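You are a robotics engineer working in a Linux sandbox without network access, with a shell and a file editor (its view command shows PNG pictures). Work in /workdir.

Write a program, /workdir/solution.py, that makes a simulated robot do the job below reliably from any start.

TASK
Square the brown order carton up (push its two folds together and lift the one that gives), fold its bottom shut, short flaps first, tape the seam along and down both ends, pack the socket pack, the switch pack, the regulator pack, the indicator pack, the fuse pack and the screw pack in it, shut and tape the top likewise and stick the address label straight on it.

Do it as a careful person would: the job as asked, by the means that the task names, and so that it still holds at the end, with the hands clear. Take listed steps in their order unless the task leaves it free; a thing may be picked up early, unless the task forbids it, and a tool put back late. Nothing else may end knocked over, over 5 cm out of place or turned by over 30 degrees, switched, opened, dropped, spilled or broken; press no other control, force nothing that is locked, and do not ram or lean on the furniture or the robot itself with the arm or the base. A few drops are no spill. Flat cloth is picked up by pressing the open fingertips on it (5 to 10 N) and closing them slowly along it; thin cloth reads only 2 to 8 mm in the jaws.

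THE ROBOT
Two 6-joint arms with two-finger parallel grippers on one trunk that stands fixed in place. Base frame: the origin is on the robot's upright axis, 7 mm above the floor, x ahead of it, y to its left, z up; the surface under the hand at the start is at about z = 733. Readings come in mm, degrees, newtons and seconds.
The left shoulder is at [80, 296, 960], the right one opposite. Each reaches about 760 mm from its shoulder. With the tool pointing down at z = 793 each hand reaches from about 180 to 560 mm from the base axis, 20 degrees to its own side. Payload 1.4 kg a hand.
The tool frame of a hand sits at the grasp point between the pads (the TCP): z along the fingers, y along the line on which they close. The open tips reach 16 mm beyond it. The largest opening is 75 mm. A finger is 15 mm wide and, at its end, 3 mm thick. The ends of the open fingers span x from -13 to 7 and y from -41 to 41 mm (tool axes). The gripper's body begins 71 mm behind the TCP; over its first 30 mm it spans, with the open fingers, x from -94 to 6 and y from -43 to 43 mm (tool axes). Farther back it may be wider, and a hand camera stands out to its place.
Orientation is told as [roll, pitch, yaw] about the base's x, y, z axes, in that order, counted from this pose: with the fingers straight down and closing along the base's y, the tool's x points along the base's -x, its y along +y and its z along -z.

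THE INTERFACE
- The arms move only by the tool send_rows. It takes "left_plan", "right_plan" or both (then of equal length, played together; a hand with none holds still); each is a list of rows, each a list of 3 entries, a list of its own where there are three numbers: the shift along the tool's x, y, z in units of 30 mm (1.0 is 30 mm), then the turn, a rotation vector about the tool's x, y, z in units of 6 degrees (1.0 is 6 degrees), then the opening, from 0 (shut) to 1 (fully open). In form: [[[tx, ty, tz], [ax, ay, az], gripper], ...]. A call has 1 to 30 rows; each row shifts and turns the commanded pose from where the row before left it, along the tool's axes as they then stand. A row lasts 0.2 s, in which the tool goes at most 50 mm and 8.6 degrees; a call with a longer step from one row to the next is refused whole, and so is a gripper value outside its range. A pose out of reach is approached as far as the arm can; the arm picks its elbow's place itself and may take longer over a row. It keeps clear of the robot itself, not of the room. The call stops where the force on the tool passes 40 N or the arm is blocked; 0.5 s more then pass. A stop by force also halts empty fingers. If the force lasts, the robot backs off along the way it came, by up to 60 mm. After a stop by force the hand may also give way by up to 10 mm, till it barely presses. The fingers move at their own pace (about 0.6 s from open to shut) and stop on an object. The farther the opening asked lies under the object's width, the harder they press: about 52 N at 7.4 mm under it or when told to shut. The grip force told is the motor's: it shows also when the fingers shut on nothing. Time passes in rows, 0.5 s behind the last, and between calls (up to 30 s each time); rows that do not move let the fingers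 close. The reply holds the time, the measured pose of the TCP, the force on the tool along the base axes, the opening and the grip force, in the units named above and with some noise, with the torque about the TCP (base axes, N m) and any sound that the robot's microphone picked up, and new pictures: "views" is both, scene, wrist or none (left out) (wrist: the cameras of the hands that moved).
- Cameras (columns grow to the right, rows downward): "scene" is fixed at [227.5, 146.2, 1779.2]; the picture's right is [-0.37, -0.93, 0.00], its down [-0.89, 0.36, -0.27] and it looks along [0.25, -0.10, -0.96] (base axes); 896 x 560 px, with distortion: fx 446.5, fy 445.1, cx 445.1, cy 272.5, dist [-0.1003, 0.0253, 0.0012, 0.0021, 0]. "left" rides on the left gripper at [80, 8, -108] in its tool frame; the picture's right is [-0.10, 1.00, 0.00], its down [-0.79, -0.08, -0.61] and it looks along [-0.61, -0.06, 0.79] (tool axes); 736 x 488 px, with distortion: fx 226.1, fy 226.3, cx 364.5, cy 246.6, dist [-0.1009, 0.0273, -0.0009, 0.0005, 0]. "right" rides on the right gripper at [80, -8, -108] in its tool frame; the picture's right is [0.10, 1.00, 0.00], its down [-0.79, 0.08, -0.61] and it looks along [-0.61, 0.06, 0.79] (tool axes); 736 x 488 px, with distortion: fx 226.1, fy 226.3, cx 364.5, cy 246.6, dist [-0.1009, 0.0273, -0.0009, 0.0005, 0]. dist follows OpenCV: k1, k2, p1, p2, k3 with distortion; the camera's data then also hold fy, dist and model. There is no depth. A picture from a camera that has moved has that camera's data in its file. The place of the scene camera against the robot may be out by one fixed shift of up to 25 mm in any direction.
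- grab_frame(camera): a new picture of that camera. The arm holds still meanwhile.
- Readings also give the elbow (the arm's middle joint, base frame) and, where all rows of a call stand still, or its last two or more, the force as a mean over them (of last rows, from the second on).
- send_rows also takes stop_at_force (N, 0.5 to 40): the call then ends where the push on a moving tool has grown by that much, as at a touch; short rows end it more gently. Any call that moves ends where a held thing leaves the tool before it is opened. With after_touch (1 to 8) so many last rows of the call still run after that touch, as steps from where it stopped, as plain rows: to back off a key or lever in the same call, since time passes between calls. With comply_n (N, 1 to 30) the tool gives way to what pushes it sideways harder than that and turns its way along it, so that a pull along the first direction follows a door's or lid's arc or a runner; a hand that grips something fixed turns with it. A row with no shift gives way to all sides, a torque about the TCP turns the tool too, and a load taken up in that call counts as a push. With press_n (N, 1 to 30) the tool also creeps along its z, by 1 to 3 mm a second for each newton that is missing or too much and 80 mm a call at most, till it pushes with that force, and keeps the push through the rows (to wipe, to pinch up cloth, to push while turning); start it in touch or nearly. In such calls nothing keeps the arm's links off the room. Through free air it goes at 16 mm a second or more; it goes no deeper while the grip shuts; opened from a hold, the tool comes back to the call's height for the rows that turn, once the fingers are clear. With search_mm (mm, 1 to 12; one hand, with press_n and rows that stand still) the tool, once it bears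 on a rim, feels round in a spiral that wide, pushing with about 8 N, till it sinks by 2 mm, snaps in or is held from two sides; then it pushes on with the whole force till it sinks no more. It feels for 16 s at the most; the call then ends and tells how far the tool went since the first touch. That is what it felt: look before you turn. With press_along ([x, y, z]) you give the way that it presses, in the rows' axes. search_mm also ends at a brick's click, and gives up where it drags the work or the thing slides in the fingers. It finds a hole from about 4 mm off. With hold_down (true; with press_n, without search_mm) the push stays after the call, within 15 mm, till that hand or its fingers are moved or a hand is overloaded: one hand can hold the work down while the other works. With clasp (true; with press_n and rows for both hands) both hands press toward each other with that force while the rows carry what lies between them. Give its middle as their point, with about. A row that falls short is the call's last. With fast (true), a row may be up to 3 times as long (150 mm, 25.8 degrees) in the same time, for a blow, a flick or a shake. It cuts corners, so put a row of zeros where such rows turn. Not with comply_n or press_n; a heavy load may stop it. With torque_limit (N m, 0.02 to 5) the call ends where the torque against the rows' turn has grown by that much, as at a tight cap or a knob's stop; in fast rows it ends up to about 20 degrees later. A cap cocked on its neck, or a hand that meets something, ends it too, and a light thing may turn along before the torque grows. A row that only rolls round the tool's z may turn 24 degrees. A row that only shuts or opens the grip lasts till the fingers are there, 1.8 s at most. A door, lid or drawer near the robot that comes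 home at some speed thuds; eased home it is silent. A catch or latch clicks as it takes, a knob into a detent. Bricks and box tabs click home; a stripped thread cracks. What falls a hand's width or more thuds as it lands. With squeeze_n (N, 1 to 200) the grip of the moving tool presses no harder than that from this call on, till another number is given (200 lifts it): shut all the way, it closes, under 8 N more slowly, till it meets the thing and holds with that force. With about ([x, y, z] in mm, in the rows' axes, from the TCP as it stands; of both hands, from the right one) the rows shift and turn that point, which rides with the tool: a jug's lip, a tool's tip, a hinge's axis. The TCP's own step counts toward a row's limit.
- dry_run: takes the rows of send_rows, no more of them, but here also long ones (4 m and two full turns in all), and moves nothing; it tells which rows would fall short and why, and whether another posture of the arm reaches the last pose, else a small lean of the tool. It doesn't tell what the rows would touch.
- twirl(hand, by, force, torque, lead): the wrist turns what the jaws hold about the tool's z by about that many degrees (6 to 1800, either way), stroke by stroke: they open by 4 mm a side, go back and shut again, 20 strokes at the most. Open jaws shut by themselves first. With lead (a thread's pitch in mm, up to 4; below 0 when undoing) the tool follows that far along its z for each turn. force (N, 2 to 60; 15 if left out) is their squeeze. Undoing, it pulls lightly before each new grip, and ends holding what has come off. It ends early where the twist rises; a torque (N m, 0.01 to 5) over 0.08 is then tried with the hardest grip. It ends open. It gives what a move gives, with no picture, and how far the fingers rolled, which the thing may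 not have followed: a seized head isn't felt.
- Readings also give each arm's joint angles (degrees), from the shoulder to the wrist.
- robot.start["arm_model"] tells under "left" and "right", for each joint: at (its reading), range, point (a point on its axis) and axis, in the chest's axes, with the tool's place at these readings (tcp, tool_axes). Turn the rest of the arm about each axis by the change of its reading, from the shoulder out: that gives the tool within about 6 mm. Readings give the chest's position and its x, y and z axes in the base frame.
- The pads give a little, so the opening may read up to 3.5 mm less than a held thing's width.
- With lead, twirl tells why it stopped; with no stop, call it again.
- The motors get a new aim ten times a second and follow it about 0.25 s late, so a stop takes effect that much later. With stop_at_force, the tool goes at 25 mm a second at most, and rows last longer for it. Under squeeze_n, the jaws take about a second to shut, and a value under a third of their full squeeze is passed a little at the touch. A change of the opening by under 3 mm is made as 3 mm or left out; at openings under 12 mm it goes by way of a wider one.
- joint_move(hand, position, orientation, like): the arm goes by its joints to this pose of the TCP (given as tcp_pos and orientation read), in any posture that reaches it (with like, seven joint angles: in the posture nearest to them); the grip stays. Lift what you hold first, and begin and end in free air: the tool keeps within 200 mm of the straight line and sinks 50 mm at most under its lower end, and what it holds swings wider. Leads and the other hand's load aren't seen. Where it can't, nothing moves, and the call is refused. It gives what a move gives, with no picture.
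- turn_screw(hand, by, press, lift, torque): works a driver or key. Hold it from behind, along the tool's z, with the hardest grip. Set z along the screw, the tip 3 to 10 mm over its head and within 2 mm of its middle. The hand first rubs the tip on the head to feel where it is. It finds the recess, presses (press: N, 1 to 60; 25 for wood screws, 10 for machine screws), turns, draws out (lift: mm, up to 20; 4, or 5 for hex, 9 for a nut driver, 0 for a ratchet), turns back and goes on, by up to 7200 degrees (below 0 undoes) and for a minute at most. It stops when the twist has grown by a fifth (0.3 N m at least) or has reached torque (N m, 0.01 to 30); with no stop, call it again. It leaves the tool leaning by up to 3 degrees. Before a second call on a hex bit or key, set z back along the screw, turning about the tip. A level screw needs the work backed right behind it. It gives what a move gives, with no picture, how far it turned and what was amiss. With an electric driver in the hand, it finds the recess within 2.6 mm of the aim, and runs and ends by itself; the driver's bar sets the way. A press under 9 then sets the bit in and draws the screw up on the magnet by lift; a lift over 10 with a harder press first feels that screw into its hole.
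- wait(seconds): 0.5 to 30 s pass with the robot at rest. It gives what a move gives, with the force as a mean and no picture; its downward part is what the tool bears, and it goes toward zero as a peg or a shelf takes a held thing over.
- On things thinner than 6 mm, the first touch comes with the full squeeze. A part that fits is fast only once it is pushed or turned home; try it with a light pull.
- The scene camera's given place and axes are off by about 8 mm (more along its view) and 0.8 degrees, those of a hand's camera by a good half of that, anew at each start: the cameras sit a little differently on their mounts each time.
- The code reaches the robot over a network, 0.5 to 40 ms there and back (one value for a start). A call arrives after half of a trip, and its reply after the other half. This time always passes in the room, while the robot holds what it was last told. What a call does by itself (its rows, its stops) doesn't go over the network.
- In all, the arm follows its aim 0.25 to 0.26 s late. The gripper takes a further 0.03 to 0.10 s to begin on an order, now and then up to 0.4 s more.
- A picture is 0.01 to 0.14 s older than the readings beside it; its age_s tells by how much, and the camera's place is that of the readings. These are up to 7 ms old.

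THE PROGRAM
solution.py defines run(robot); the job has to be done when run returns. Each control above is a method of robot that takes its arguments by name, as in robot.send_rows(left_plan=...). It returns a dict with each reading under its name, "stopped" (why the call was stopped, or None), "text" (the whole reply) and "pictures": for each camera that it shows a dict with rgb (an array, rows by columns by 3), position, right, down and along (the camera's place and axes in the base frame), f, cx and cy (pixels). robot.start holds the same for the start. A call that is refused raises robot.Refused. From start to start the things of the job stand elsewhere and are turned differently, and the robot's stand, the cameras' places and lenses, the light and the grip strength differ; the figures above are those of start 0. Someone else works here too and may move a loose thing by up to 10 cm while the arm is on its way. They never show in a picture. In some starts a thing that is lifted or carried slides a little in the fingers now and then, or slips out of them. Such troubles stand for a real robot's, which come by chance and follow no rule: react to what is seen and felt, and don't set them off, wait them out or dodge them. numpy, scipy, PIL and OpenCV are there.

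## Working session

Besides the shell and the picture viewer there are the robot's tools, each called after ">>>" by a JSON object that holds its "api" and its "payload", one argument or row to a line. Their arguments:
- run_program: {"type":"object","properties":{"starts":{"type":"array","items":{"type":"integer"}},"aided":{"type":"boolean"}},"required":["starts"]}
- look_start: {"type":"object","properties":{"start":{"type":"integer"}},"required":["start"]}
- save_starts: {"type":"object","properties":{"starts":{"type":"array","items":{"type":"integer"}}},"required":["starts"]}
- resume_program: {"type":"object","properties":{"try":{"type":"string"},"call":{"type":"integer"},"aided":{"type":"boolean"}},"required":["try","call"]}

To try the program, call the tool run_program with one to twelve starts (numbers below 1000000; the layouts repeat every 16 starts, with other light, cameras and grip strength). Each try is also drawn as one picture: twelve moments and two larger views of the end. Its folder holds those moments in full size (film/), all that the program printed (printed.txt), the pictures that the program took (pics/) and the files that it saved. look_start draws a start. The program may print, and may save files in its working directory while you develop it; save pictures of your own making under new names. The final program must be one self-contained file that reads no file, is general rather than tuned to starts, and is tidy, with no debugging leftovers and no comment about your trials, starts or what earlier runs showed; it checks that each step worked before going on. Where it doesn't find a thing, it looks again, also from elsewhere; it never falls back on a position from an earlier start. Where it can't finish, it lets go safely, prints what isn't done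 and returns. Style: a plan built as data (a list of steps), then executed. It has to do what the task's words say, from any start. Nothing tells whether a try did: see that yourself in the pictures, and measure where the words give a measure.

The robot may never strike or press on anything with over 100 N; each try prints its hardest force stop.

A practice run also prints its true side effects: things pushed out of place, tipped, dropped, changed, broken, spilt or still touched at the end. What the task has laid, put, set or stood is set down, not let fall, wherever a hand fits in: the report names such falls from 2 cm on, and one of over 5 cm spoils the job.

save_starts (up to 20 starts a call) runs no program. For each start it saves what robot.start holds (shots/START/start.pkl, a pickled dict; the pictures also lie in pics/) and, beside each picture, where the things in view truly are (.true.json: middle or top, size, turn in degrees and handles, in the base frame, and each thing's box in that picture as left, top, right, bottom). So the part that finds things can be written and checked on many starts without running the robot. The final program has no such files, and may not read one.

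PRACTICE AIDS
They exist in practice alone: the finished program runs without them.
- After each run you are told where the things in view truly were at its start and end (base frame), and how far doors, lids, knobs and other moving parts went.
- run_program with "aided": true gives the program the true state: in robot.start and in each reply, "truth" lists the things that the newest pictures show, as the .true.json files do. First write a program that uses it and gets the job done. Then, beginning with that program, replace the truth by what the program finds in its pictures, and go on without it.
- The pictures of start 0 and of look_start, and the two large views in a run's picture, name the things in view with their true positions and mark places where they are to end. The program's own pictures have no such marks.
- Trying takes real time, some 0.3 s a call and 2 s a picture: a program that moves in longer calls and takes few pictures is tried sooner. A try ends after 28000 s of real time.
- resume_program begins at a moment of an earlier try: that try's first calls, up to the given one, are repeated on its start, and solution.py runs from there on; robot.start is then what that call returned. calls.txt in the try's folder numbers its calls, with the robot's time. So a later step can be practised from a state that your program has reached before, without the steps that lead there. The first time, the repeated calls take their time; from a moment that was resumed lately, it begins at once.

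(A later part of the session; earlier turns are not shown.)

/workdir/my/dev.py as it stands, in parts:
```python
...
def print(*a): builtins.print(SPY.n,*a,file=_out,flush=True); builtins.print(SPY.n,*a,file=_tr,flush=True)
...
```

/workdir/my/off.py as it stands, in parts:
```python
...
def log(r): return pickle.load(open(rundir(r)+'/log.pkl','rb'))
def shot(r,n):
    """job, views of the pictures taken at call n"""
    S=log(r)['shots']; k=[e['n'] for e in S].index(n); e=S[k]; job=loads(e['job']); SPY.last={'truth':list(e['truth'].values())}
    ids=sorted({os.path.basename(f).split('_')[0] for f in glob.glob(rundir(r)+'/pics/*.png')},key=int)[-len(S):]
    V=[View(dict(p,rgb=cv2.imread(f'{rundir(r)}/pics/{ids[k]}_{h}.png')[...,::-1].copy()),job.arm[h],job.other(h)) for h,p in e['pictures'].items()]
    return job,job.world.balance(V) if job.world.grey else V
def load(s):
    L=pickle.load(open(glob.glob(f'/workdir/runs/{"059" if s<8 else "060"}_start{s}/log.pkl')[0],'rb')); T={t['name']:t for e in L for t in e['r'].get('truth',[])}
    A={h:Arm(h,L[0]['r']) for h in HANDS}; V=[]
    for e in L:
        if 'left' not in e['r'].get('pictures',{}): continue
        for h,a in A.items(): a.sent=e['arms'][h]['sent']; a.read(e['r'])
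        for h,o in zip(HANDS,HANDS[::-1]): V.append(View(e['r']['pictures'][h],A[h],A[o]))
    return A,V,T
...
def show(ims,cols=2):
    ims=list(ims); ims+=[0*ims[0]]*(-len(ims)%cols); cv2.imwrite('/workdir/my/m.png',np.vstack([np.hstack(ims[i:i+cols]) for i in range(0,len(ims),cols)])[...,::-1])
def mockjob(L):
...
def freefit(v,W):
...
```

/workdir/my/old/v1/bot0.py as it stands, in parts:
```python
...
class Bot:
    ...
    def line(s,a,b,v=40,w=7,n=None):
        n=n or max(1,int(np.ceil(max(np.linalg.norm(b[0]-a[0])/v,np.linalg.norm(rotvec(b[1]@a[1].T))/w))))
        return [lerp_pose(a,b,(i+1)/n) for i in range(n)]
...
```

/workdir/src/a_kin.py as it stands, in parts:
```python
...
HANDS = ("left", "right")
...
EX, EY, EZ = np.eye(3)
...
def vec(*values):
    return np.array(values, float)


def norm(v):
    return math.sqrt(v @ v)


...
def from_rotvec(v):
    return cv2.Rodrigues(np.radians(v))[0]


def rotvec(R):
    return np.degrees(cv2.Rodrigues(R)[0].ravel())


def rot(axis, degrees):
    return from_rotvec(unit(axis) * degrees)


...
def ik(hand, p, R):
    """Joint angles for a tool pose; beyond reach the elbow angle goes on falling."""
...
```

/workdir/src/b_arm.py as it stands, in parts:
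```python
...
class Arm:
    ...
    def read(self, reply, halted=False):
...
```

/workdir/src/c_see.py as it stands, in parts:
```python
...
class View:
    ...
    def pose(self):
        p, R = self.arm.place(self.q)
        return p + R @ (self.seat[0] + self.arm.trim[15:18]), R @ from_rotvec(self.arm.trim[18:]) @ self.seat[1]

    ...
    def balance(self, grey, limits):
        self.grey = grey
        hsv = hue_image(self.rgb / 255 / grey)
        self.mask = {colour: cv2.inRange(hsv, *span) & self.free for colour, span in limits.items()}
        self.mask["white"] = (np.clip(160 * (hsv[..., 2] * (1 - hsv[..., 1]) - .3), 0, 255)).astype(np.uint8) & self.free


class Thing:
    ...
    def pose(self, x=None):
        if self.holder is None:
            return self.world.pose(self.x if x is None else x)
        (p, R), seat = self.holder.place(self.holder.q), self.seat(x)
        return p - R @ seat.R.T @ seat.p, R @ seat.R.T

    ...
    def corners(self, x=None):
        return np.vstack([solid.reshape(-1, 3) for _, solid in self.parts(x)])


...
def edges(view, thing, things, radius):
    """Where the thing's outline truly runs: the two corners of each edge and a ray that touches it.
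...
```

```bash
cd /workdir/my && cat > t1.py <<'E'
exec(open('/workdir/my/off.py').read())
np.set_printoptions(formatter={'float':lambda v:'%.1f'%v})
for s in sys.argv[1:]:
    r=f'063_start{s}'; S=log(r)['shots']; job,_=shot(r,S[-1]['n']); W=job.world; g=W.gauge; D=[]
    T={k:t for e in S for k,t in e['truth'].items()}; Rg=rot(EZ,g[2])
    for e in S:
        j,vs=shot(r,e['n'])
        for v in vs:
            h=v.arm.hand; a=v.arm; v.arm=job.arm[h]; W.balance([v]); sc,x,dt=freefit(v,W); p,R=v.pose()
            M=[edges(v,t,W.things,3)[0] for t in W.things]
            D.append(dict(h=h,n=e['n'],q=v.q,lag=a.lag,told=a.told,seat=v.seat,sc=sc,x=x,dt=dt,cam=(Rg.T@(p-(450+g[0],100+g[1],g[3]))+(450,100,0),Rg.T@R),M=M,J=e.get('joints',{}).get(h)))
    pickle.dump((D,[t.corners() for t in W.things],{h:a.trim for h,a in job.arm.items()},g),open(f'/tmp/fit{s}.pkl','wb'))
E
(OMP_NUM_THREADS=1 python3 t1.py 5 3 & OMP_NUM_THREADS=1 python3 t1.py 0; wait); cat > t2.py <<'E'
exec(open('/workdir/my/off.py').read())
D,C,tr,g=pickle.load(open('/tmp/fit5.pkl','rb'))
for d in sorted(D,key=lambda d:d['q'][1]):
    if d['h']=='right' and d['J']: print(d['q'],d['sc'],d['dt'],d['x'][3:]*10,'J',vec(*d['J']))
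for s in (5,0,3):
  D=pickle.load(open(f'/tmp/fit{s}.pkl','rb'))[0]
  for h in HANDS: print(s,h,np.percentile([norm(d['dt']) for d in D if d['h']==h and d['J']],[50,80,100]),np.percentile([norm(d['dt']) for d in D if d['h']==h and not d['J']],[50,100]))
E
python3 t2.py
```

```text
[15 12 80 71 58 -48] 279 [3 -1 -1] [2 2 2] J [15 12 0 80 71 58 -48]
[20 16 65 80 80 -25] 293 [3 -0 -1] [2 4 1] J [20 16 0 65 80 80 -25]
[-1 17 88 77 31 -27] 300 [2 -0 1] [3 0 5] J [-1 17 0 88 77 31 -28]
[21 18 74 64 74 -57] 212 [3 -1 -2] [3 3 1] J [21 18 0 73 64 74 -56]
[-19 21 69 85 45 -108] 291 [1 1 -1] [-0 -1 3] J [-19 20 0 69 85 45 -108]
[4 21 97 66 41 -93] 269 [2 3 0] [2 2 4] J [4 21 0 97 66 41 -93]
[0 25 71 76 55 -6] 352 [2 0 -1] [1 3 5] J [0 25 0 71 76 55 -6]
[1 26 95 61 33 47] 175 [2 -1 -1] [6 2 5] J [1 26 0 96 61 32 47]
[-9 27 88 80 38 25] 287 [2 -0 -1] [4 -2 4] J [-9 27 0 88 80 38 25]
[5 33 76 61 38 67] 276 [5 -1 -3] [4 3 0] J [5 33 0 76 61 38 67]
[15 38 75 48 56 15] 277 [4 -1 -1] [-1 4 -1] J [15 38 0 75 48 56 15]
[3 38 81 56 46 88] 148 [4 -2 -5] [6 2 2] J [3 38 0 81 56 46 88]
[16 48 49 84 54 -72] 193 [14 3 -9] [2 9 4] J [16 48 0 48 84 54 -72]
[17 52 45 73 40 -31] 130 [16 -2 -10] [5 7 1] J [17 53 0 45 73 40 -31]
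[6 53 51 76 41 52] 222 [14 1 -9] [6 9 3] J [6 53 0 51 76 41 52]
[14 56 30 84 49 -59] 147 [21 -1 -13] [4 10 -1] J [14 56 0 30 84 50 -59]
[9 57 50 73 40 -38] 236 [13 1 -8] [3 6 0] J [9 58 0 50 73 40 -38]
[14 61 46 82 51 -15] 203 [16 3 -10] [3 11 4] J [14 61 0 46 82 51 -15]
[7 61 30 81 40 -77] 235 [21 4 -15] [3 12 -0] J [7 61 0 30 81 40 -77]
[5 61 40 73 39 -71] 220 [16 1 -11] [4 7 -1] J [5 61 0 40 73 39 -71]
[7 62 38 83 42 91] 170 [18 -4 -13] [10 8 -2] J [7 62 0 38 83 42 91]
[4 63 43 72 37 19] 211 [15 2 -10] [5 9 3] J [4 63 0 43 72 37 19]
[15 63 33 76 49 -66] 191 [18 5 -14] [3 11 3] J [15 63 0 33 76 49 -66]
[7 67 41 83 30 91] 157 [15 -4 -10] [9 1 -4] J [7 67 0 42 83 30 91]
[11 69 26 86 53 57] 125 [22 0 -14] [3 13 -1] J [11 68 0 27 85 53 57]
[14 69 33 80 44 -0] 207 [20 0 -12] [2 14 -1] J [14 69 0 33 80 44 -0]
5 left [3 4 8] [3 5]
5 right [16 22 27] [3 9]
0 left [2 3 4] [2 11]
0 right [5 9 16] [2 5]
3 left [2 2 4] [2 12]
3 right [2 3 5] [3 5]
```

```bash
cd /workdir/my && cat > t2.py <<'E'
exec(open('/workdir/my/off.py').read())
import matplotlib; matplotlib.use('Agg'); import matplotlib.pyplot as plt
fig,ax=plt.subplots(4,4,figsize=(17,10))
for k,(s,h) in enumerate(((5,'right'),(0,'right'),(5,'left'),(3,'right'))):
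    D,C,tr,g=pickle.load(open(f'/tmp/fit{s}.pkl','rb')); t=tr[h]; rows=[]
    for d in D:
        if d['h']!=h or d['sc']<100: continue
        R=d['cam'][1]@d['seat'][1].T@from_rotvec(t[18:]).T; p=d['cam'][0]-R@(d['seat'][0]+t[15:18]); q=ik(h,*d['told'])
        rows.append(np.concatenate([q,p-d['told'][0],rotvec(R@d['told'][1].T),ik(h,p,R)-q]))
    A=np.array(rows)
    for c,(i,j,n) in enumerate(((6,9,'dp'),(9,12,'dR'),(12,15,'dq123'),(15,18,'dq456'))):
        ax[k,c].plot(A[:,2],A[:,i:j],'.'); ax[k,c].set_title(f'{s} {h} {n} vs q3 (b,o,g)',fontsize=9); ax[k,c].grid()
plt.tight_layout(); plt.savefig('/workdir/my/m.png',dpi=90)
E
python3 t2.py
```

```text
Traceback (most recent call last):
  File "/workdir/my/t2.py", line 2, in <module>
    import matplotlib; matplotlib.use('Agg'); import matplotlib.pyplot as plt
    ^^^^^^^^^^^^^^^^^
ModuleNotFoundError: No module named 'matplotlib'
```

View /workdir/my/m.png

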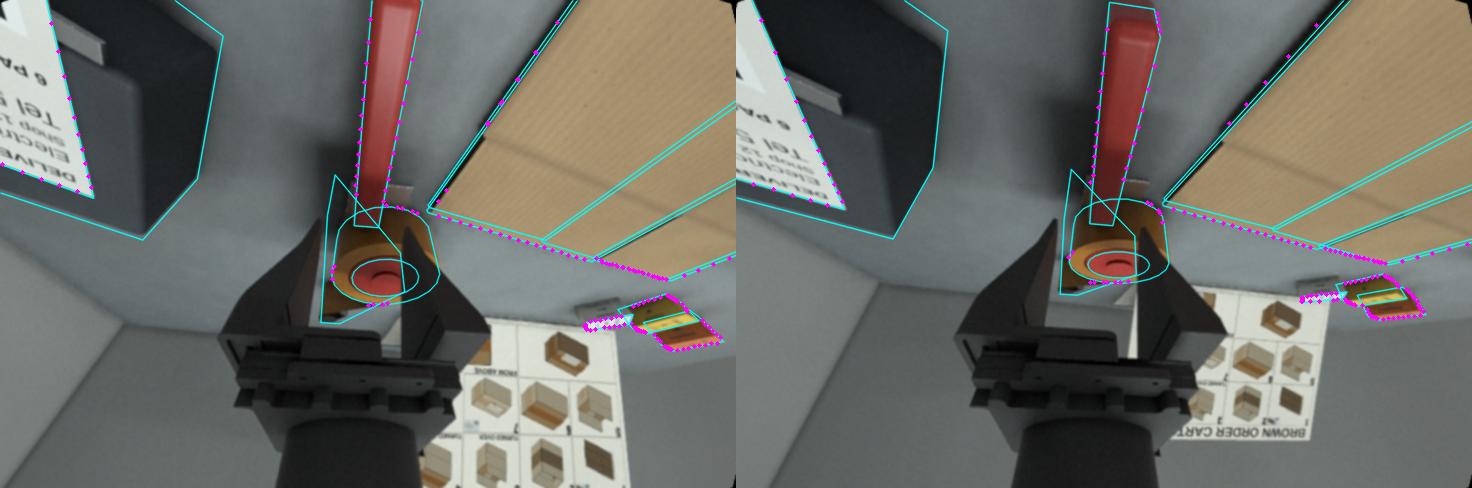

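```bash
cd /workdir/my && cat >> off.py <<'E'
def plot(x,Y,title='',w=420,h=250):
    im=np.full((h,w,3),255,np.uint8); Y=np.array(Y).reshape(len(x),-1); lo,hi=min(Y.min(),0),max(Y.max(),0); x0,x1=min(x),max(x)
    X=lambda v:int(35+(v-x0)/(x1-x0+1e-9)*(w-45)); Z=lambda v:int(h-20-(v-lo)/(hi-lo+1e-9)*(h-40))
    def ticks(a,b): st=min(s for s in (.1,.2,.5,1,2,5,10,20,50,100,200,500) if (b-a)/s<8); return np.arange(math.ceil(a/st)*st,b+1e-9,st)
    for t in ticks(lo,hi): cv2.line(im,(35,Z(t)),(w,Z(t)),(215,215,215) if t else (120,120,120)); cv2.putText(im,'%g'%round(t,1),(2,Z(t)+4),0,.4,(0,0,0))
    for t in ticks(x0,x1): cv2.line(im,(X(t),15),(X(t),h-15),(215,215,215)); cv2.putText(im,'%g'%round(t,1),(X(t)-10,h-3),0,.4,(0,0,0))
    for y,c in zip(Y.T,((255,0,0),(0,160,0),(0,0,255),(200,150,0))):
        for a,b in zip(x,y): cv2.circle(im,(X(a),Z(b)),2,c,-1)
    cv2.putText(im,title,(40,12),0,.45,(0,0,0)); return im
E
cat > t2.py <<'E'
exec(open('/workdir/my/off.py').read())
ims=[]
for k,(s,h) in enumerate(((5,'right'),(0,'right'),(5,'left'),(3,'right'))):
    D,C,tr,g=pickle.load(open(f'/tmp/fit{s}.pkl','rb')); t=tr[h]; rows=[]
    for d in D:
        if d['h']!=h or d['sc']<100: continue
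        R=d['cam'][1]@d['seat'][1].T@from_rotvec(t[18:]).T; p=d['cam'][0]-R@(d['seat'][0]+t[15:18]); q=ik(h,*d['told'])
        rows.append(np.concatenate([q,p-d['told'][0],rotvec(R@d['told'][1].T),ik(h,p,R)-q]))
    A=np.array(rows)
    for c,(i,j,n) in enumerate(((6,9,'dp'),(9,12,'dR'),(12,15,'dq123'),(15,18,'dq456'))): ims.append(plot(A[:,2],A[:,i:j],f'{s} {h} {n} vs q3 (r,g,b)'))
show(ims,4)
E
python3 t2.py
```

```text
(no output)
```

View /workdir/my/m.png

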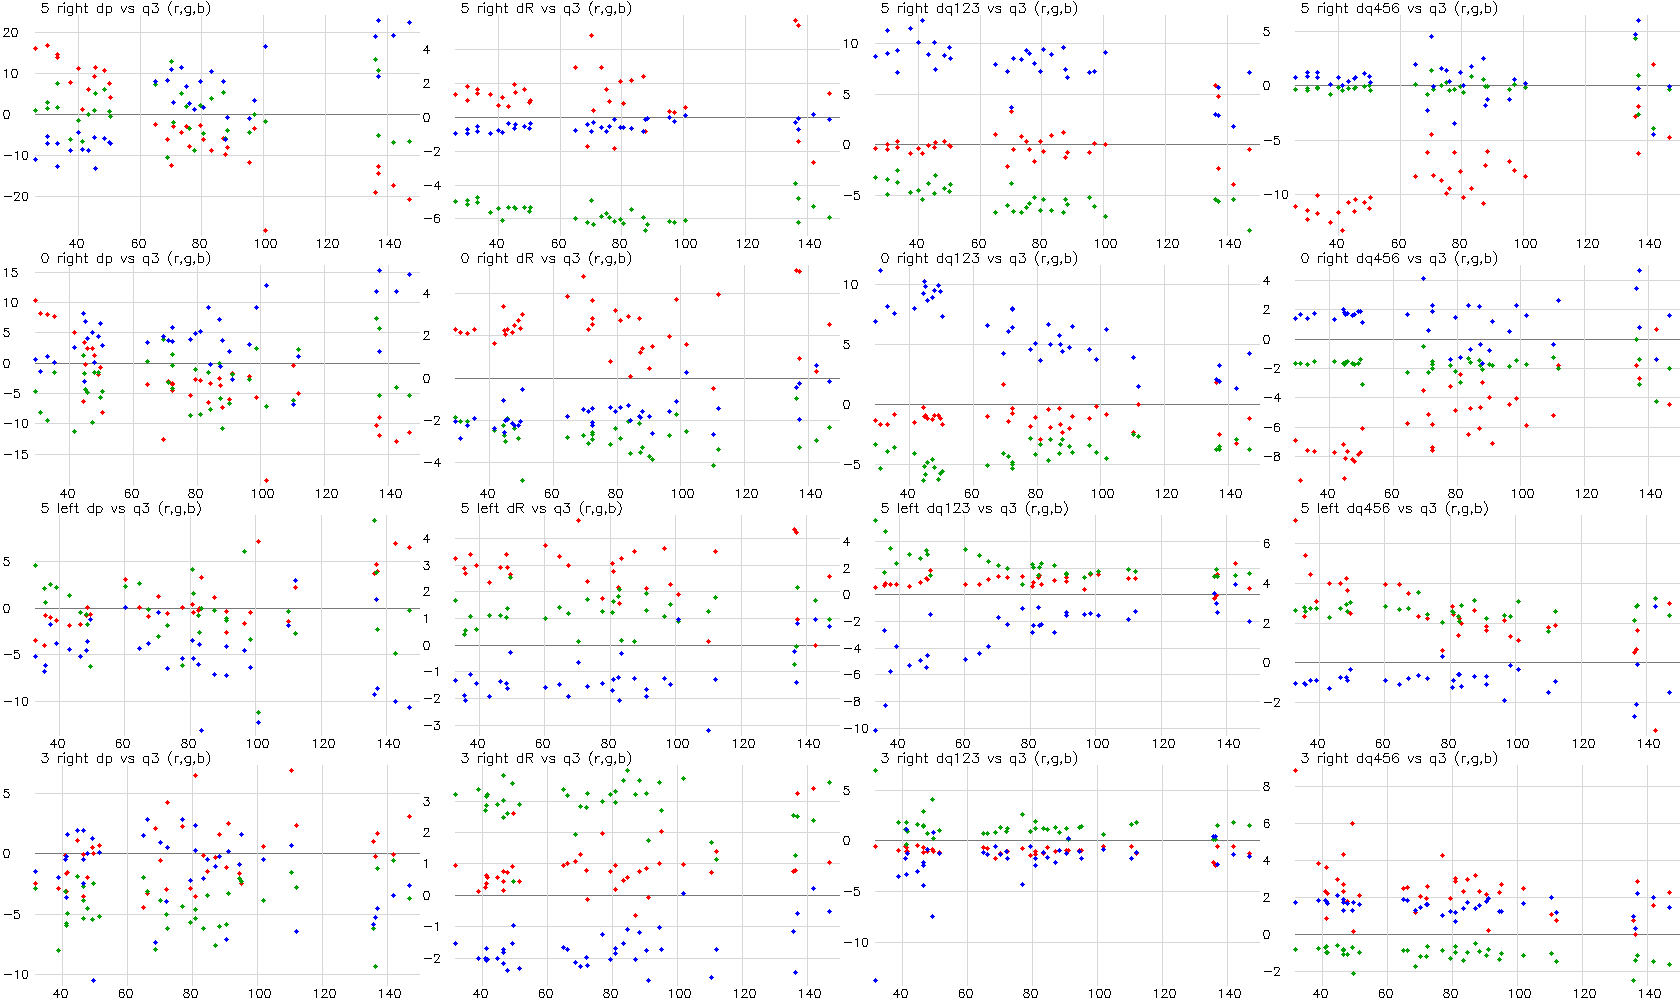

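```bash
cd /workdir; ls; wc -l src/*.py my/*.py; cat src/a_kin.py
```

```text
my
pics
runs
shots
solution.py
src
start0
   196 src/a_kin.py
   242 src/b_arm.py
   302 src/c_see.py
   257 src/d_world.py
   154 src/e_job.py
   278 src/f_things.py
   338 src/g_carton.py
   133 src/h_plan.py
     6 my/a1.py
    11 my/a2.py
     1 my/cal0.py
    37 my/cam.py
    84 my/dev.py
     7 my/ed.py
    99 my/kin.py
    18 my/lay.py
    15 my/mk.py
    51 my/mock.py
    15 my/mont.py
    62 my/off.py
    12 my/t1.py
    11 my/t2.py
     6 my/t4.py
    14 my/x1.py
  2349 total
import itertools
import math
from functools import lru_cache, partial

import cv2
import numpy as np

HANDS = ("left", "right")
SIDE = {"left": 1.0, "right": -1.0}
EX, EY, EZ = np.eye(3)
NOTHING = np.zeros(3)
DOWN = np.diag([-1.0, 1.0, -1.0])


# ---------------------------------------------------------------- geometry

def vec(*values):
    return np.array(values, float)


def norm(v):
    return math.sqrt(v @ v)


def unit(v):
    return v / max(norm(v), 1e-9)


def cross(a, b):
    return vec(a[1] * b[2] - a[2] * b[1], a[2] * b[0] - a[0] * b[2], a[0] * b[1] - a[1] * b[0])


def cs(degrees):
    return math.cos(math.radians(degrees)), math.sin(math.radians(degrees))


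def heading(degrees):
    return vec(*cs(degrees), 0)


def bearing(v):
    return math.degrees(math.atan2(v[1], v[0]))


def wrap(degrees, period=360):
    return (degrees + period / 2) % period - period / 2


def from_rotvec(v):
    return cv2.Rodrigues(np.radians(v))[0]


def rotvec(R):
    return np.degrees(cv2.Rodrigues(R)[0].ravel())


def rot(axis, degrees):
    return from_rotvec(unit(axis) * degrees)


def angle(R, S):
    return norm(rotvec(R @ S.T))


def from_rpy(rpy):
    return rot(EZ, rpy[2]) @ rot(EY, rpy[1]) @ rot(EX, rpy[0]) @ DOWN


def tool(z, x):
    """Tool axes with the fingers along z and the camera on the side of x."""
    z = unit(z)
    y = unit(cross(z, x))
    return np.array([cross(y, z), y, z]).T


def aim(azimuth, pitch, roll=0):
    """Tool axes with the fingers pitched below a compass direction, camera underneath."""
    e, (c, s) = heading(azimuth), cs(pitch)
    return tool(e * c - EZ * s, -e * s - EZ * c) @ rot(EZ, roll)


def rectangle(x0, x1, y0, y1):
    return np.array([(x0, y0), (x1, y0), (x1, y1), (x0, y1)], float)


def disc(x, y, radius, sides=20):
    return np.array([vec(x, y) + radius * vec(*cs(360 * i / sides)) for i in range(sides)])


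def prism(outline, low, high):
    """Corners of a convex prism: the lower ring, then the upper."""
    return np.array([[(*corner, z) for corner in outline] for z in (low, high)], float)


def block(x0, x1, y0, y1, z0=0, z1=1):
    return prism(rectangle(x0, x1, y0, y1), z0, z1)


def faces(solid):
    """Outward normals and offsets of a prism's sides, bottom and top."""
    low, high = solid
    sides = np.cross(np.roll(low, -1, 0) - low, high - low)
    end = cross(low[1] - low[0], low[2] - low[1])
    normals, points = np.vstack([sides, end, end]), np.vstack([low, low[0], high[0]])
    outward = np.sign(((points - solid.mean((0, 1))) * normals).sum(1))
    normals = normals * (outward / np.linalg.norm(normals, axis=1))[:, None]
    return normals, (normals * points).sum(1)


def pierced(planes, origin, rays):
    """Which rays from the origin meet a convex solid."""
    normals, offsets = planes
    rate = rays @ normals.T
    reach = (offsets - normals @ origin) / np.where(abs(rate) < 1e-9, 1e-9, rate)
    return np.where(rate < -1e-9, reach, 0).max(-1) < np.where(rate > -1e-9, reach, np.inf).min(-1)


def solve(residuals, x, spread, noise, rounds=3, centre=None):
    """Robust Gauss-Newton fit, each parameter tied to its centre with the given spread."""
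    x = np.array(x, float)
    centre = x.copy() if centre is None else centre
    for _ in range(rounds):
        r = residuals(x) / noise
        J = np.array([residuals(x + step) / noise - r for step in np.diag(spread) * 1e-3]) * 1e3
        weighted = J / (1 + r * r)
        x -= spread * np.linalg.solve(weighted @ J.T + np.eye(len(x)), weighted @ r + (x - centre) / spread)
    return x, residuals(x)


# ---------------------------------------------------------------- the arm's build

Q_LOW = vec(-148, -88, 22, -88, 4, -118)
Q_MAX = vec(173, 118, 175, 88, 178, 118)
UPPER, FORE, FORE_BEND, WRIST, HAND, CRANK = 264.0, 252.24, 13.76, 74.0, 166.3, 44.0
TIP = vec(0, 0, 15)
PAD = vec(5, 0, 15)
CAMERA = vec(80, 0, -108)


def shoulder(hand):
    return vec(60, 300 * SIDE[hand], 960)


def chain(hand, q):
    """The tool's place and axes, and a point on each joint's axis with that axis."""
    s = SIDE[hand]
    out, across = heading(-s * q[0]), heading(90 - s * q[0])
    upper, fore, link = (out * cs(t)[1] + EZ * cs(t)[0] for t in (q[1], q[1] + q[2] - FORE_BEND, q[1] + q[2] + q[3]))
    root = shoulder(hand) + 20 * out
    elbow = root + UPPER * upper
    cuff = elbow + FORE * fore
    wrist = cuff + WRIST * link
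    z, hinge = link * cs(q[4])[1] - s * across * cs(q[4])[0], cross(across, link)
    x = hinge * cs(q[5])[0] - s * cross(z, hinge) * cs(q[5])[1]
    return (wrist + HAND * z + CRANK * x, np.array([x, cross(z, x), z]).T,
            np.array([shoulder(hand), root, elbow, cuff, wrist, wrist]),
            np.array([-s * EZ, across, across, across, -s * hinge, -s * z]))


def fk(hand, q):
    return chain(hand, q)[:2]


def ik(hand, p, R):
    """Joint angles for a tool pose; beyond reach the elbow angle goes on falling."""
    s, x, z = SIDE[hand], R[:, 0], R[:, 2]
    wrist = p - HAND * z - CRANK * x - shoulder(hand)
    azimuth = bearing(wrist)
    out, across = heading(azimuth), heading(azimuth + 90)
    tilt = bearing((z[2], z @ out))
    c, n = cs(tilt)
    hinge = out * c - EZ * n
    u, v = wrist @ out - 20 - WRIST * n, wrist[2] - WRIST * c
    length = math.hypot(u, v)
    bend = math.degrees(math.acos(max(-1, min(1, (length ** 2 - UPPER ** 2 - FORE ** 2) / (2 * UPPER * FORE)))))
    lift = bearing((v, u)) - bearing((UPPER + FORE * cs(bend)[0], FORE * cs(bend)[1]))
    return vec(-s * azimuth, lift, bend + FORE_BEND - max(0, length - UPPER - FORE),
               wrap(tilt - lift - bend - FORE_BEND),
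               90 + s * math.degrees(math.asin(max(-1, min(1, z @ across)))),
               -s * bearing((x @ hinge, x @ cross(z, hinge))))


def gravity(hand, q):
    """The torque (N m) that the arm's own weight puts on each joint."""
    _, R, (_, root, elbow, cuff, wrist, _), axes = chain(hand, q)
    weight, moment, torque = 1.1, 62.5 * R[:, 2], np.zeros(6)
    for joint, mass, span in ((4, 0, NOTHING), (3, .47, wrist - cuff), (2, .98, cuff - elbow), (1, 1.47, elbow - root)):
        moment = moment + (weight + mass / 2) * span
        weight += mass
        torque[joint] = 9.81e-3 * cross(EZ, moment) @ axes[joint]
    return torque


def joint_torques(hand, q, force, at):
    p, R, points, axes = chain(hand, q)
    return (np.cross(p + R @ at - points, force) * axes).sum(1) / 1000
```

```bash
cd /workdir; cat src/b_arm.py
```

```text
# ---------------------------------------------------------------- soft-arm control

STIFFNESS = np.radians([80, 80, 80, 10, 10, 10])    # N m a degree
FRICTION = vec(.28, .62, .56, .5, .45, .4)          # degrees of lag that move a joint
FLEX = vec(.04, .04, .04, .1, .1, .1)               # share of the lag that no encoder sees
# Joint offsets, sag of joints 2 to 5, shift and tilt of the arm's foot, shift and turn of its camera.
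TRIM = np.concatenate([np.zeros(6), (.04, .05, .6, .9), np.zeros(11)])
TRIM_SPREAD = vec(1, 2, 2, 5, 2, 2, .1, .1, .3, .3, 8, 8, 8, 1, 1, 5, 5, 5, .4, .4, .4)
# Balls (x, y, z, radius in the tool's axes) that fill a finger, and the gripper's body with its camera.
FINGER = np.array([(0, 1, 11, 4), (-8, 4, -10, 9), (-8, 14, -50, 14), (-42, 14, -45, 14), (-78, 14, -62, 14)])
PALM = np.array([(x, y, -84, 19) for x in (-12, -44, -76) for y in (-25, 25)]
                + [(-44, 0, -125, 30), (82, 0, -112, 16), (40, 0, -108, 8)])
TIP_BALLS, WRIST_BALL = 4, 2 * len(FINGER) + len(PALM)
ARM_BALLS = WRIST_BALL + 11


class Trouble(Exception):
    """A step did not do what it was meant to."""


class Stopped(Trouble):
    """The robot ended a move by itself."""


def balls(hand, q, width=0):
    """Balls that fill the fingers, the gripper's body, the wrist, the forearm and the upper arm."""
    p, R, (_, root, elbow, cuff, wrist, _), axes = chain(hand, q)
    finger = FINGER + (0, width / 2, 0, 0)
    local = np.vstack([np.hstack([finger, finger * (1, -1, 1, 1)]).reshape(-1, 4), PALM])
    arm = [(*wrist, 31), (*(wrist + 62 * SIDE[hand] * axes[4]), 34), (*cuff, 42)]
    arm += [(*(cuff + (elbow - cuff) * t), 38) for t in (.25, .5, .75)]
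    arm += [(*(elbow + (root - elbow) * t), 55) for t in (0, .2, .4, .6, .8)]
    return np.vstack([np.column_stack([p + local[:, :3] @ R.T, local[:, 3]]), arm])


def apart(a, b):
    """The least gap between two sets of balls."""
    return (np.linalg.norm(a[:, None, :3] - b[:, :3], axis=-1) - a[:, 3:] - b[:, 3]).min()


class Scene:
    """Convex solids that the arms have to keep clear of."""

    def __init__(self, solids):
        normals, offsets = zip(*map(faces, solids))
        self.normals, self.offsets = np.vstack(normals), np.concatenate(offsets)
        self.firsts = np.cumsum([0, *map(len, offsets)])[:-1]

    def room(self, spheres):
        beyond = np.maximum.reduceat(spheres[:, :3] @ self.normals.T - self.offsets, self.firsts, 1)
        return (beyond - spheres[:, 3:]).min()


class Way:
    """A goal for a hand: its point `at` lies on `point` and pushes there with `force`."""

    def __init__(self, point, R, at=NOTHING, grip=None, force=NOTHING):
        self.point, self.R, self.at, self.grip, self.force = point, R, at, grip, force
        self.p = point - R @ at

    def but(self, shift=NOTHING, **changes):
        return Way(**{**dict(point=self.point + shift, R=self.R, at=self.at, grip=self.grip, force=self.force),
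                      **changes})

    def on(self, origin, axes):
        """The same goal, taken as given in a thing's own axes, for that thing at this pose."""
        return Way(origin + axes @ self.point, axes @ self.R, self.at, self.grip, axes @ self.force)

    def toward(self, other, t):
        start = self.p + self.R @ other.at
        return Way(start + (other.point - start) * t, from_rotvec(rotvec(other.R @ self.R.T) * t) @ self.R,
                   other.at, other.grip, self.force + (other.force - self.force) * t)


def listed(route):
    return route if isinstance(route, list) else [route]


class Arm:
    """Turns readings into true places, and true goals and pushes into commands."""

    def __init__(self, hand, reply):
        self.hand, self.trim, self.lead = hand, TRIM.copy(), np.zeros(6)
        self.load, self.cargo = (0, NOTHING), np.zeros((0, 4))
        self.read(reply, True)
        self.grip = min(75, self.width)

    def read(self, reply, halted=False):
        self.reading = reply[self.hand + "_tcp_pos"], reply[self.hand + "_orientation"]
        self.told = vec(*self.reading[0]), from_rpy(self.reading[1])
        self.width = reply[self.hand + "_grip_width"]
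        if halted:
            self.sent = self.told
        q = ik(self.hand, *self.told)
        self.lag = ik(self.hand, *self.sent) - q
        self.q = q - FLEX * self.lag
        if halted:
            self.rest()

    def rest(self):
        self.goal, self.q_goal = self.posture(self.q), self.q

    def place(self, q):
        trim, foot = self.trim, shoulder(self.hand)
        p, R = fk(self.hand, q + trim[:6] + vec(0, *trim[6:10], 0) * gravity(self.hand, q))
        lean = from_rotvec(vec(*trim[13:15], 0))
        return foot + trim[10:13] + lean @ (p - foot), lean @ R

    def joints(self, way):
        trim, foot = self.trim, shoulder(self.hand)
        lean = from_rotvec(vec(*trim[13:15], 0))
        q = ik(self.hand, foot + lean.T @ (way.p - foot - trim[10:13]), lean.T @ way.R) - trim[:6]
        return q - vec(0, *trim[6:10], 0) * gravity(self.hand, q)

    def posture(self, q, grip=None):
        return Way(*self.place(np.array(q, float)), grip=grip)

    def point(self, at=None):
        p, R = self.place(self.q)
        return p + R @ (self.goal.at if at is None else at)

    def balls(self, way):
        own = balls(self.hand, ik(self.hand, way.p, way.R), self.width if way.grip is None else way.grip)
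        return np.vstack([own, np.column_stack([way.p + self.cargo[:, :3] @ way.R.T, self.cargo[:, 3]])])

    def slack(self, way):
        """How far the joints stay from their limits."""
        q = self.joints(way)
        q = np.array([q, q + self.strain(q, way)])
        return min(((q - Q_LOW) * (1, 1, .5, 1, 1, 1)).min(), (Q_MAX - q).min())

    def strain(self, q, way):
        """How far the command has to lie beyond the goal to give its push and carry the load."""
        weight, middle = self.load
        torque = joint_torques(self.hand, q, way.force, way.at) + joint_torques(self.hand, q, EZ * weight, middle)
        return torque / STIFFNESS * (1 + FLEX)

    def aims(self, ways):
        aims = [ik(self.hand, *self.sent)]
        worst = (0,)  #DEV
        for way in ways:
            q = self.joints(way)
            self.lead = np.clip(self.lead + 3 * (q - self.q_goal), -FRICTION, FRICTION)
            self.q_goal, self.goal = q, way
            wanted = q + self.strain(q, way) + self.lead
            aims.append(np.clip(wanted, Q_LOW, Q_MAX))
            worst = max(worst, (abs(aims[-1] - wanted).max(), tuple(wanted.round()), tuple(way.point.round())))  #DEV
        if worst[0] > .5: print('  !limit', self.hand, *map(np.array, worst[1:]))  #DEV
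        return aims

    def stride(self, qa, qb):
        """The length of a step, as a share of the longest row."""
        (p, R), (r, S) = fk(self.hand, qa), fk(self.hand, qb)
        return max(norm(p - r) / 46, angle(R, S) / 8)

    def row(self, q, grip):
        (p0, R0), (p, R) = self.sent, fk(self.hand, q)
        self.sent = p, R
        self.grip = self.grip if grip is None else grip
        return [(R0.T @ (p - p0) / 30).tolist(), (rotvec(R0.T @ R) / 6).tolist(), float(np.clip(self.grip / 75, 0, 1))]

    def steps(self, a, b, speed, turn):
        strain = self.strain(self.joints(b), b) - self.strain(self.joints(a), a)
        far = max(norm(b.p - a.p), norm(b.point - a.p - a.R @ b.at))
        pushing = abs(strain / vec(1, 1, 1, 3, 3, 3)).max()
        return max(1, math.ceil(max(far / speed, angle(a.R, b.R) / turn) + pushing))

    def swing(self, route, speed, turn):
        path = []
        for a, b in zip([self.goal] + route, route):
            qa, qb = self.joints(a), self.joints(b)
            ways = [self.posture(q) for q in np.linspace(qa, qb, 13)]
            pace = max(max(norm(u.p - v.p) / speed, angle(u.R, v.R) / turn) for u, v in zip(ways, ways[1:]))
            path += [self.posture(q, b.grip) for q in np.linspace(qa, qb, math.ceil(12 * pace) + 1)[1:-1]] + [b]
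        return [way.but(grip=None) if i < 2 and (way.grip or 0) > self.grip else way
                for i, way in enumerate(path[:-1])] + path[-1:]


class Rig:
    """Both arms together. Speeds are in millimetres and degrees a row."""

    def __init__(self, robot):
        self.robot, self.heard = robot, ""
        self.arm = {hand: Arm(hand, robot.start) for hand in HANDS}
        self.left, self.right = self.arm.values()

    def play(self, paths, **options):
        count = max(map(len, paths.values()))
        paths = {hand: (path + path[-1:] * count)[:count] for hand, path in paths.items()}
        aims = {hand: self.arm[hand].aims(path) for hand, path in paths.items()}
        beats = []
        for i in range(count):
            stride = max(self.arm[hand].stride(q[i], q[i + 1]) for hand, q in aims.items())
            parts = 1 if stride < 1 else math.ceil(1.3 * stride)
            beats += [(i, (k + 1) / parts) for k in range(parts)]
        for first in range(0, len(beats), 30):
            reply = self.robot.send_rows(**options, **{
                hand + "_plan": [self.arm[hand].row(q[i] + (q[i + 1] - q[i]) * t, paths[hand][i].grip)
                                 for i, t in beats[first:first + 30]] for hand, q in aims.items()})
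            self.take(reply)
        return reply

    def take(self, reply):
        self.heard += reply["text"]
        stopped = reply["stopped"] or ("out of reach" in reply["text"] and "a pose was out of reach")
        for arm in self.arm.values():
            arm.read(reply, bool(stopped))
        if stopped:
            raise Stopped(stopped)

    def move(self, speed=30, turn=6, **routes):
        """Straight legs through each hand's ways; the hands keep in step."""
        routes = {hand: [self.arm[hand].goal] + listed(route) for hand, route in routes.items()}
        paths = {hand: [] for hand in routes}
        for i in range(1, max(map(len, routes.values()))):
            legs = {hand: (route + route[-1:] * i)[i - 1:i + 1] for hand, route in routes.items()}
            count = max(self.arm[hand].steps(a, b, speed, turn) for hand, (a, b) in legs.items())
            for hand, (a, b) in legs.items():
                paths[hand] += [a.toward(b, (k + 1) / count) for k in range(count)]
        self.play(paths)

    def swing(self, speed=38, turn=6.8, **routes):
        """By the joints, for long ways through free air."""
        self.play({hand: self.arm[hand].swing(listed(route), speed, turn) for hand, route in routes.items()})

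    def jaws(self, hand, grip, rows=4, **options):
        self.play({hand: [self.arm[hand].goal.but(grip=grip)] * rows}, **options)

    def pictures(self, hands):
        return self.play({hand: [self.arm[hand].goal] for hand in hands}, views="wrist")["pictures"]

    def wait(self, seconds):
        self.take(self.robot.wait(seconds=seconds))

    def anchor(self, hand):
        """Rows are steps from the last command; this makes that command known again."""
        arm = self.arm[hand]
        reply = self.robot.joint_move(hand=hand, position=arm.reading[0], orientation=arm.reading[1])
        arm.sent = arm.told
        self.take(reply)
```

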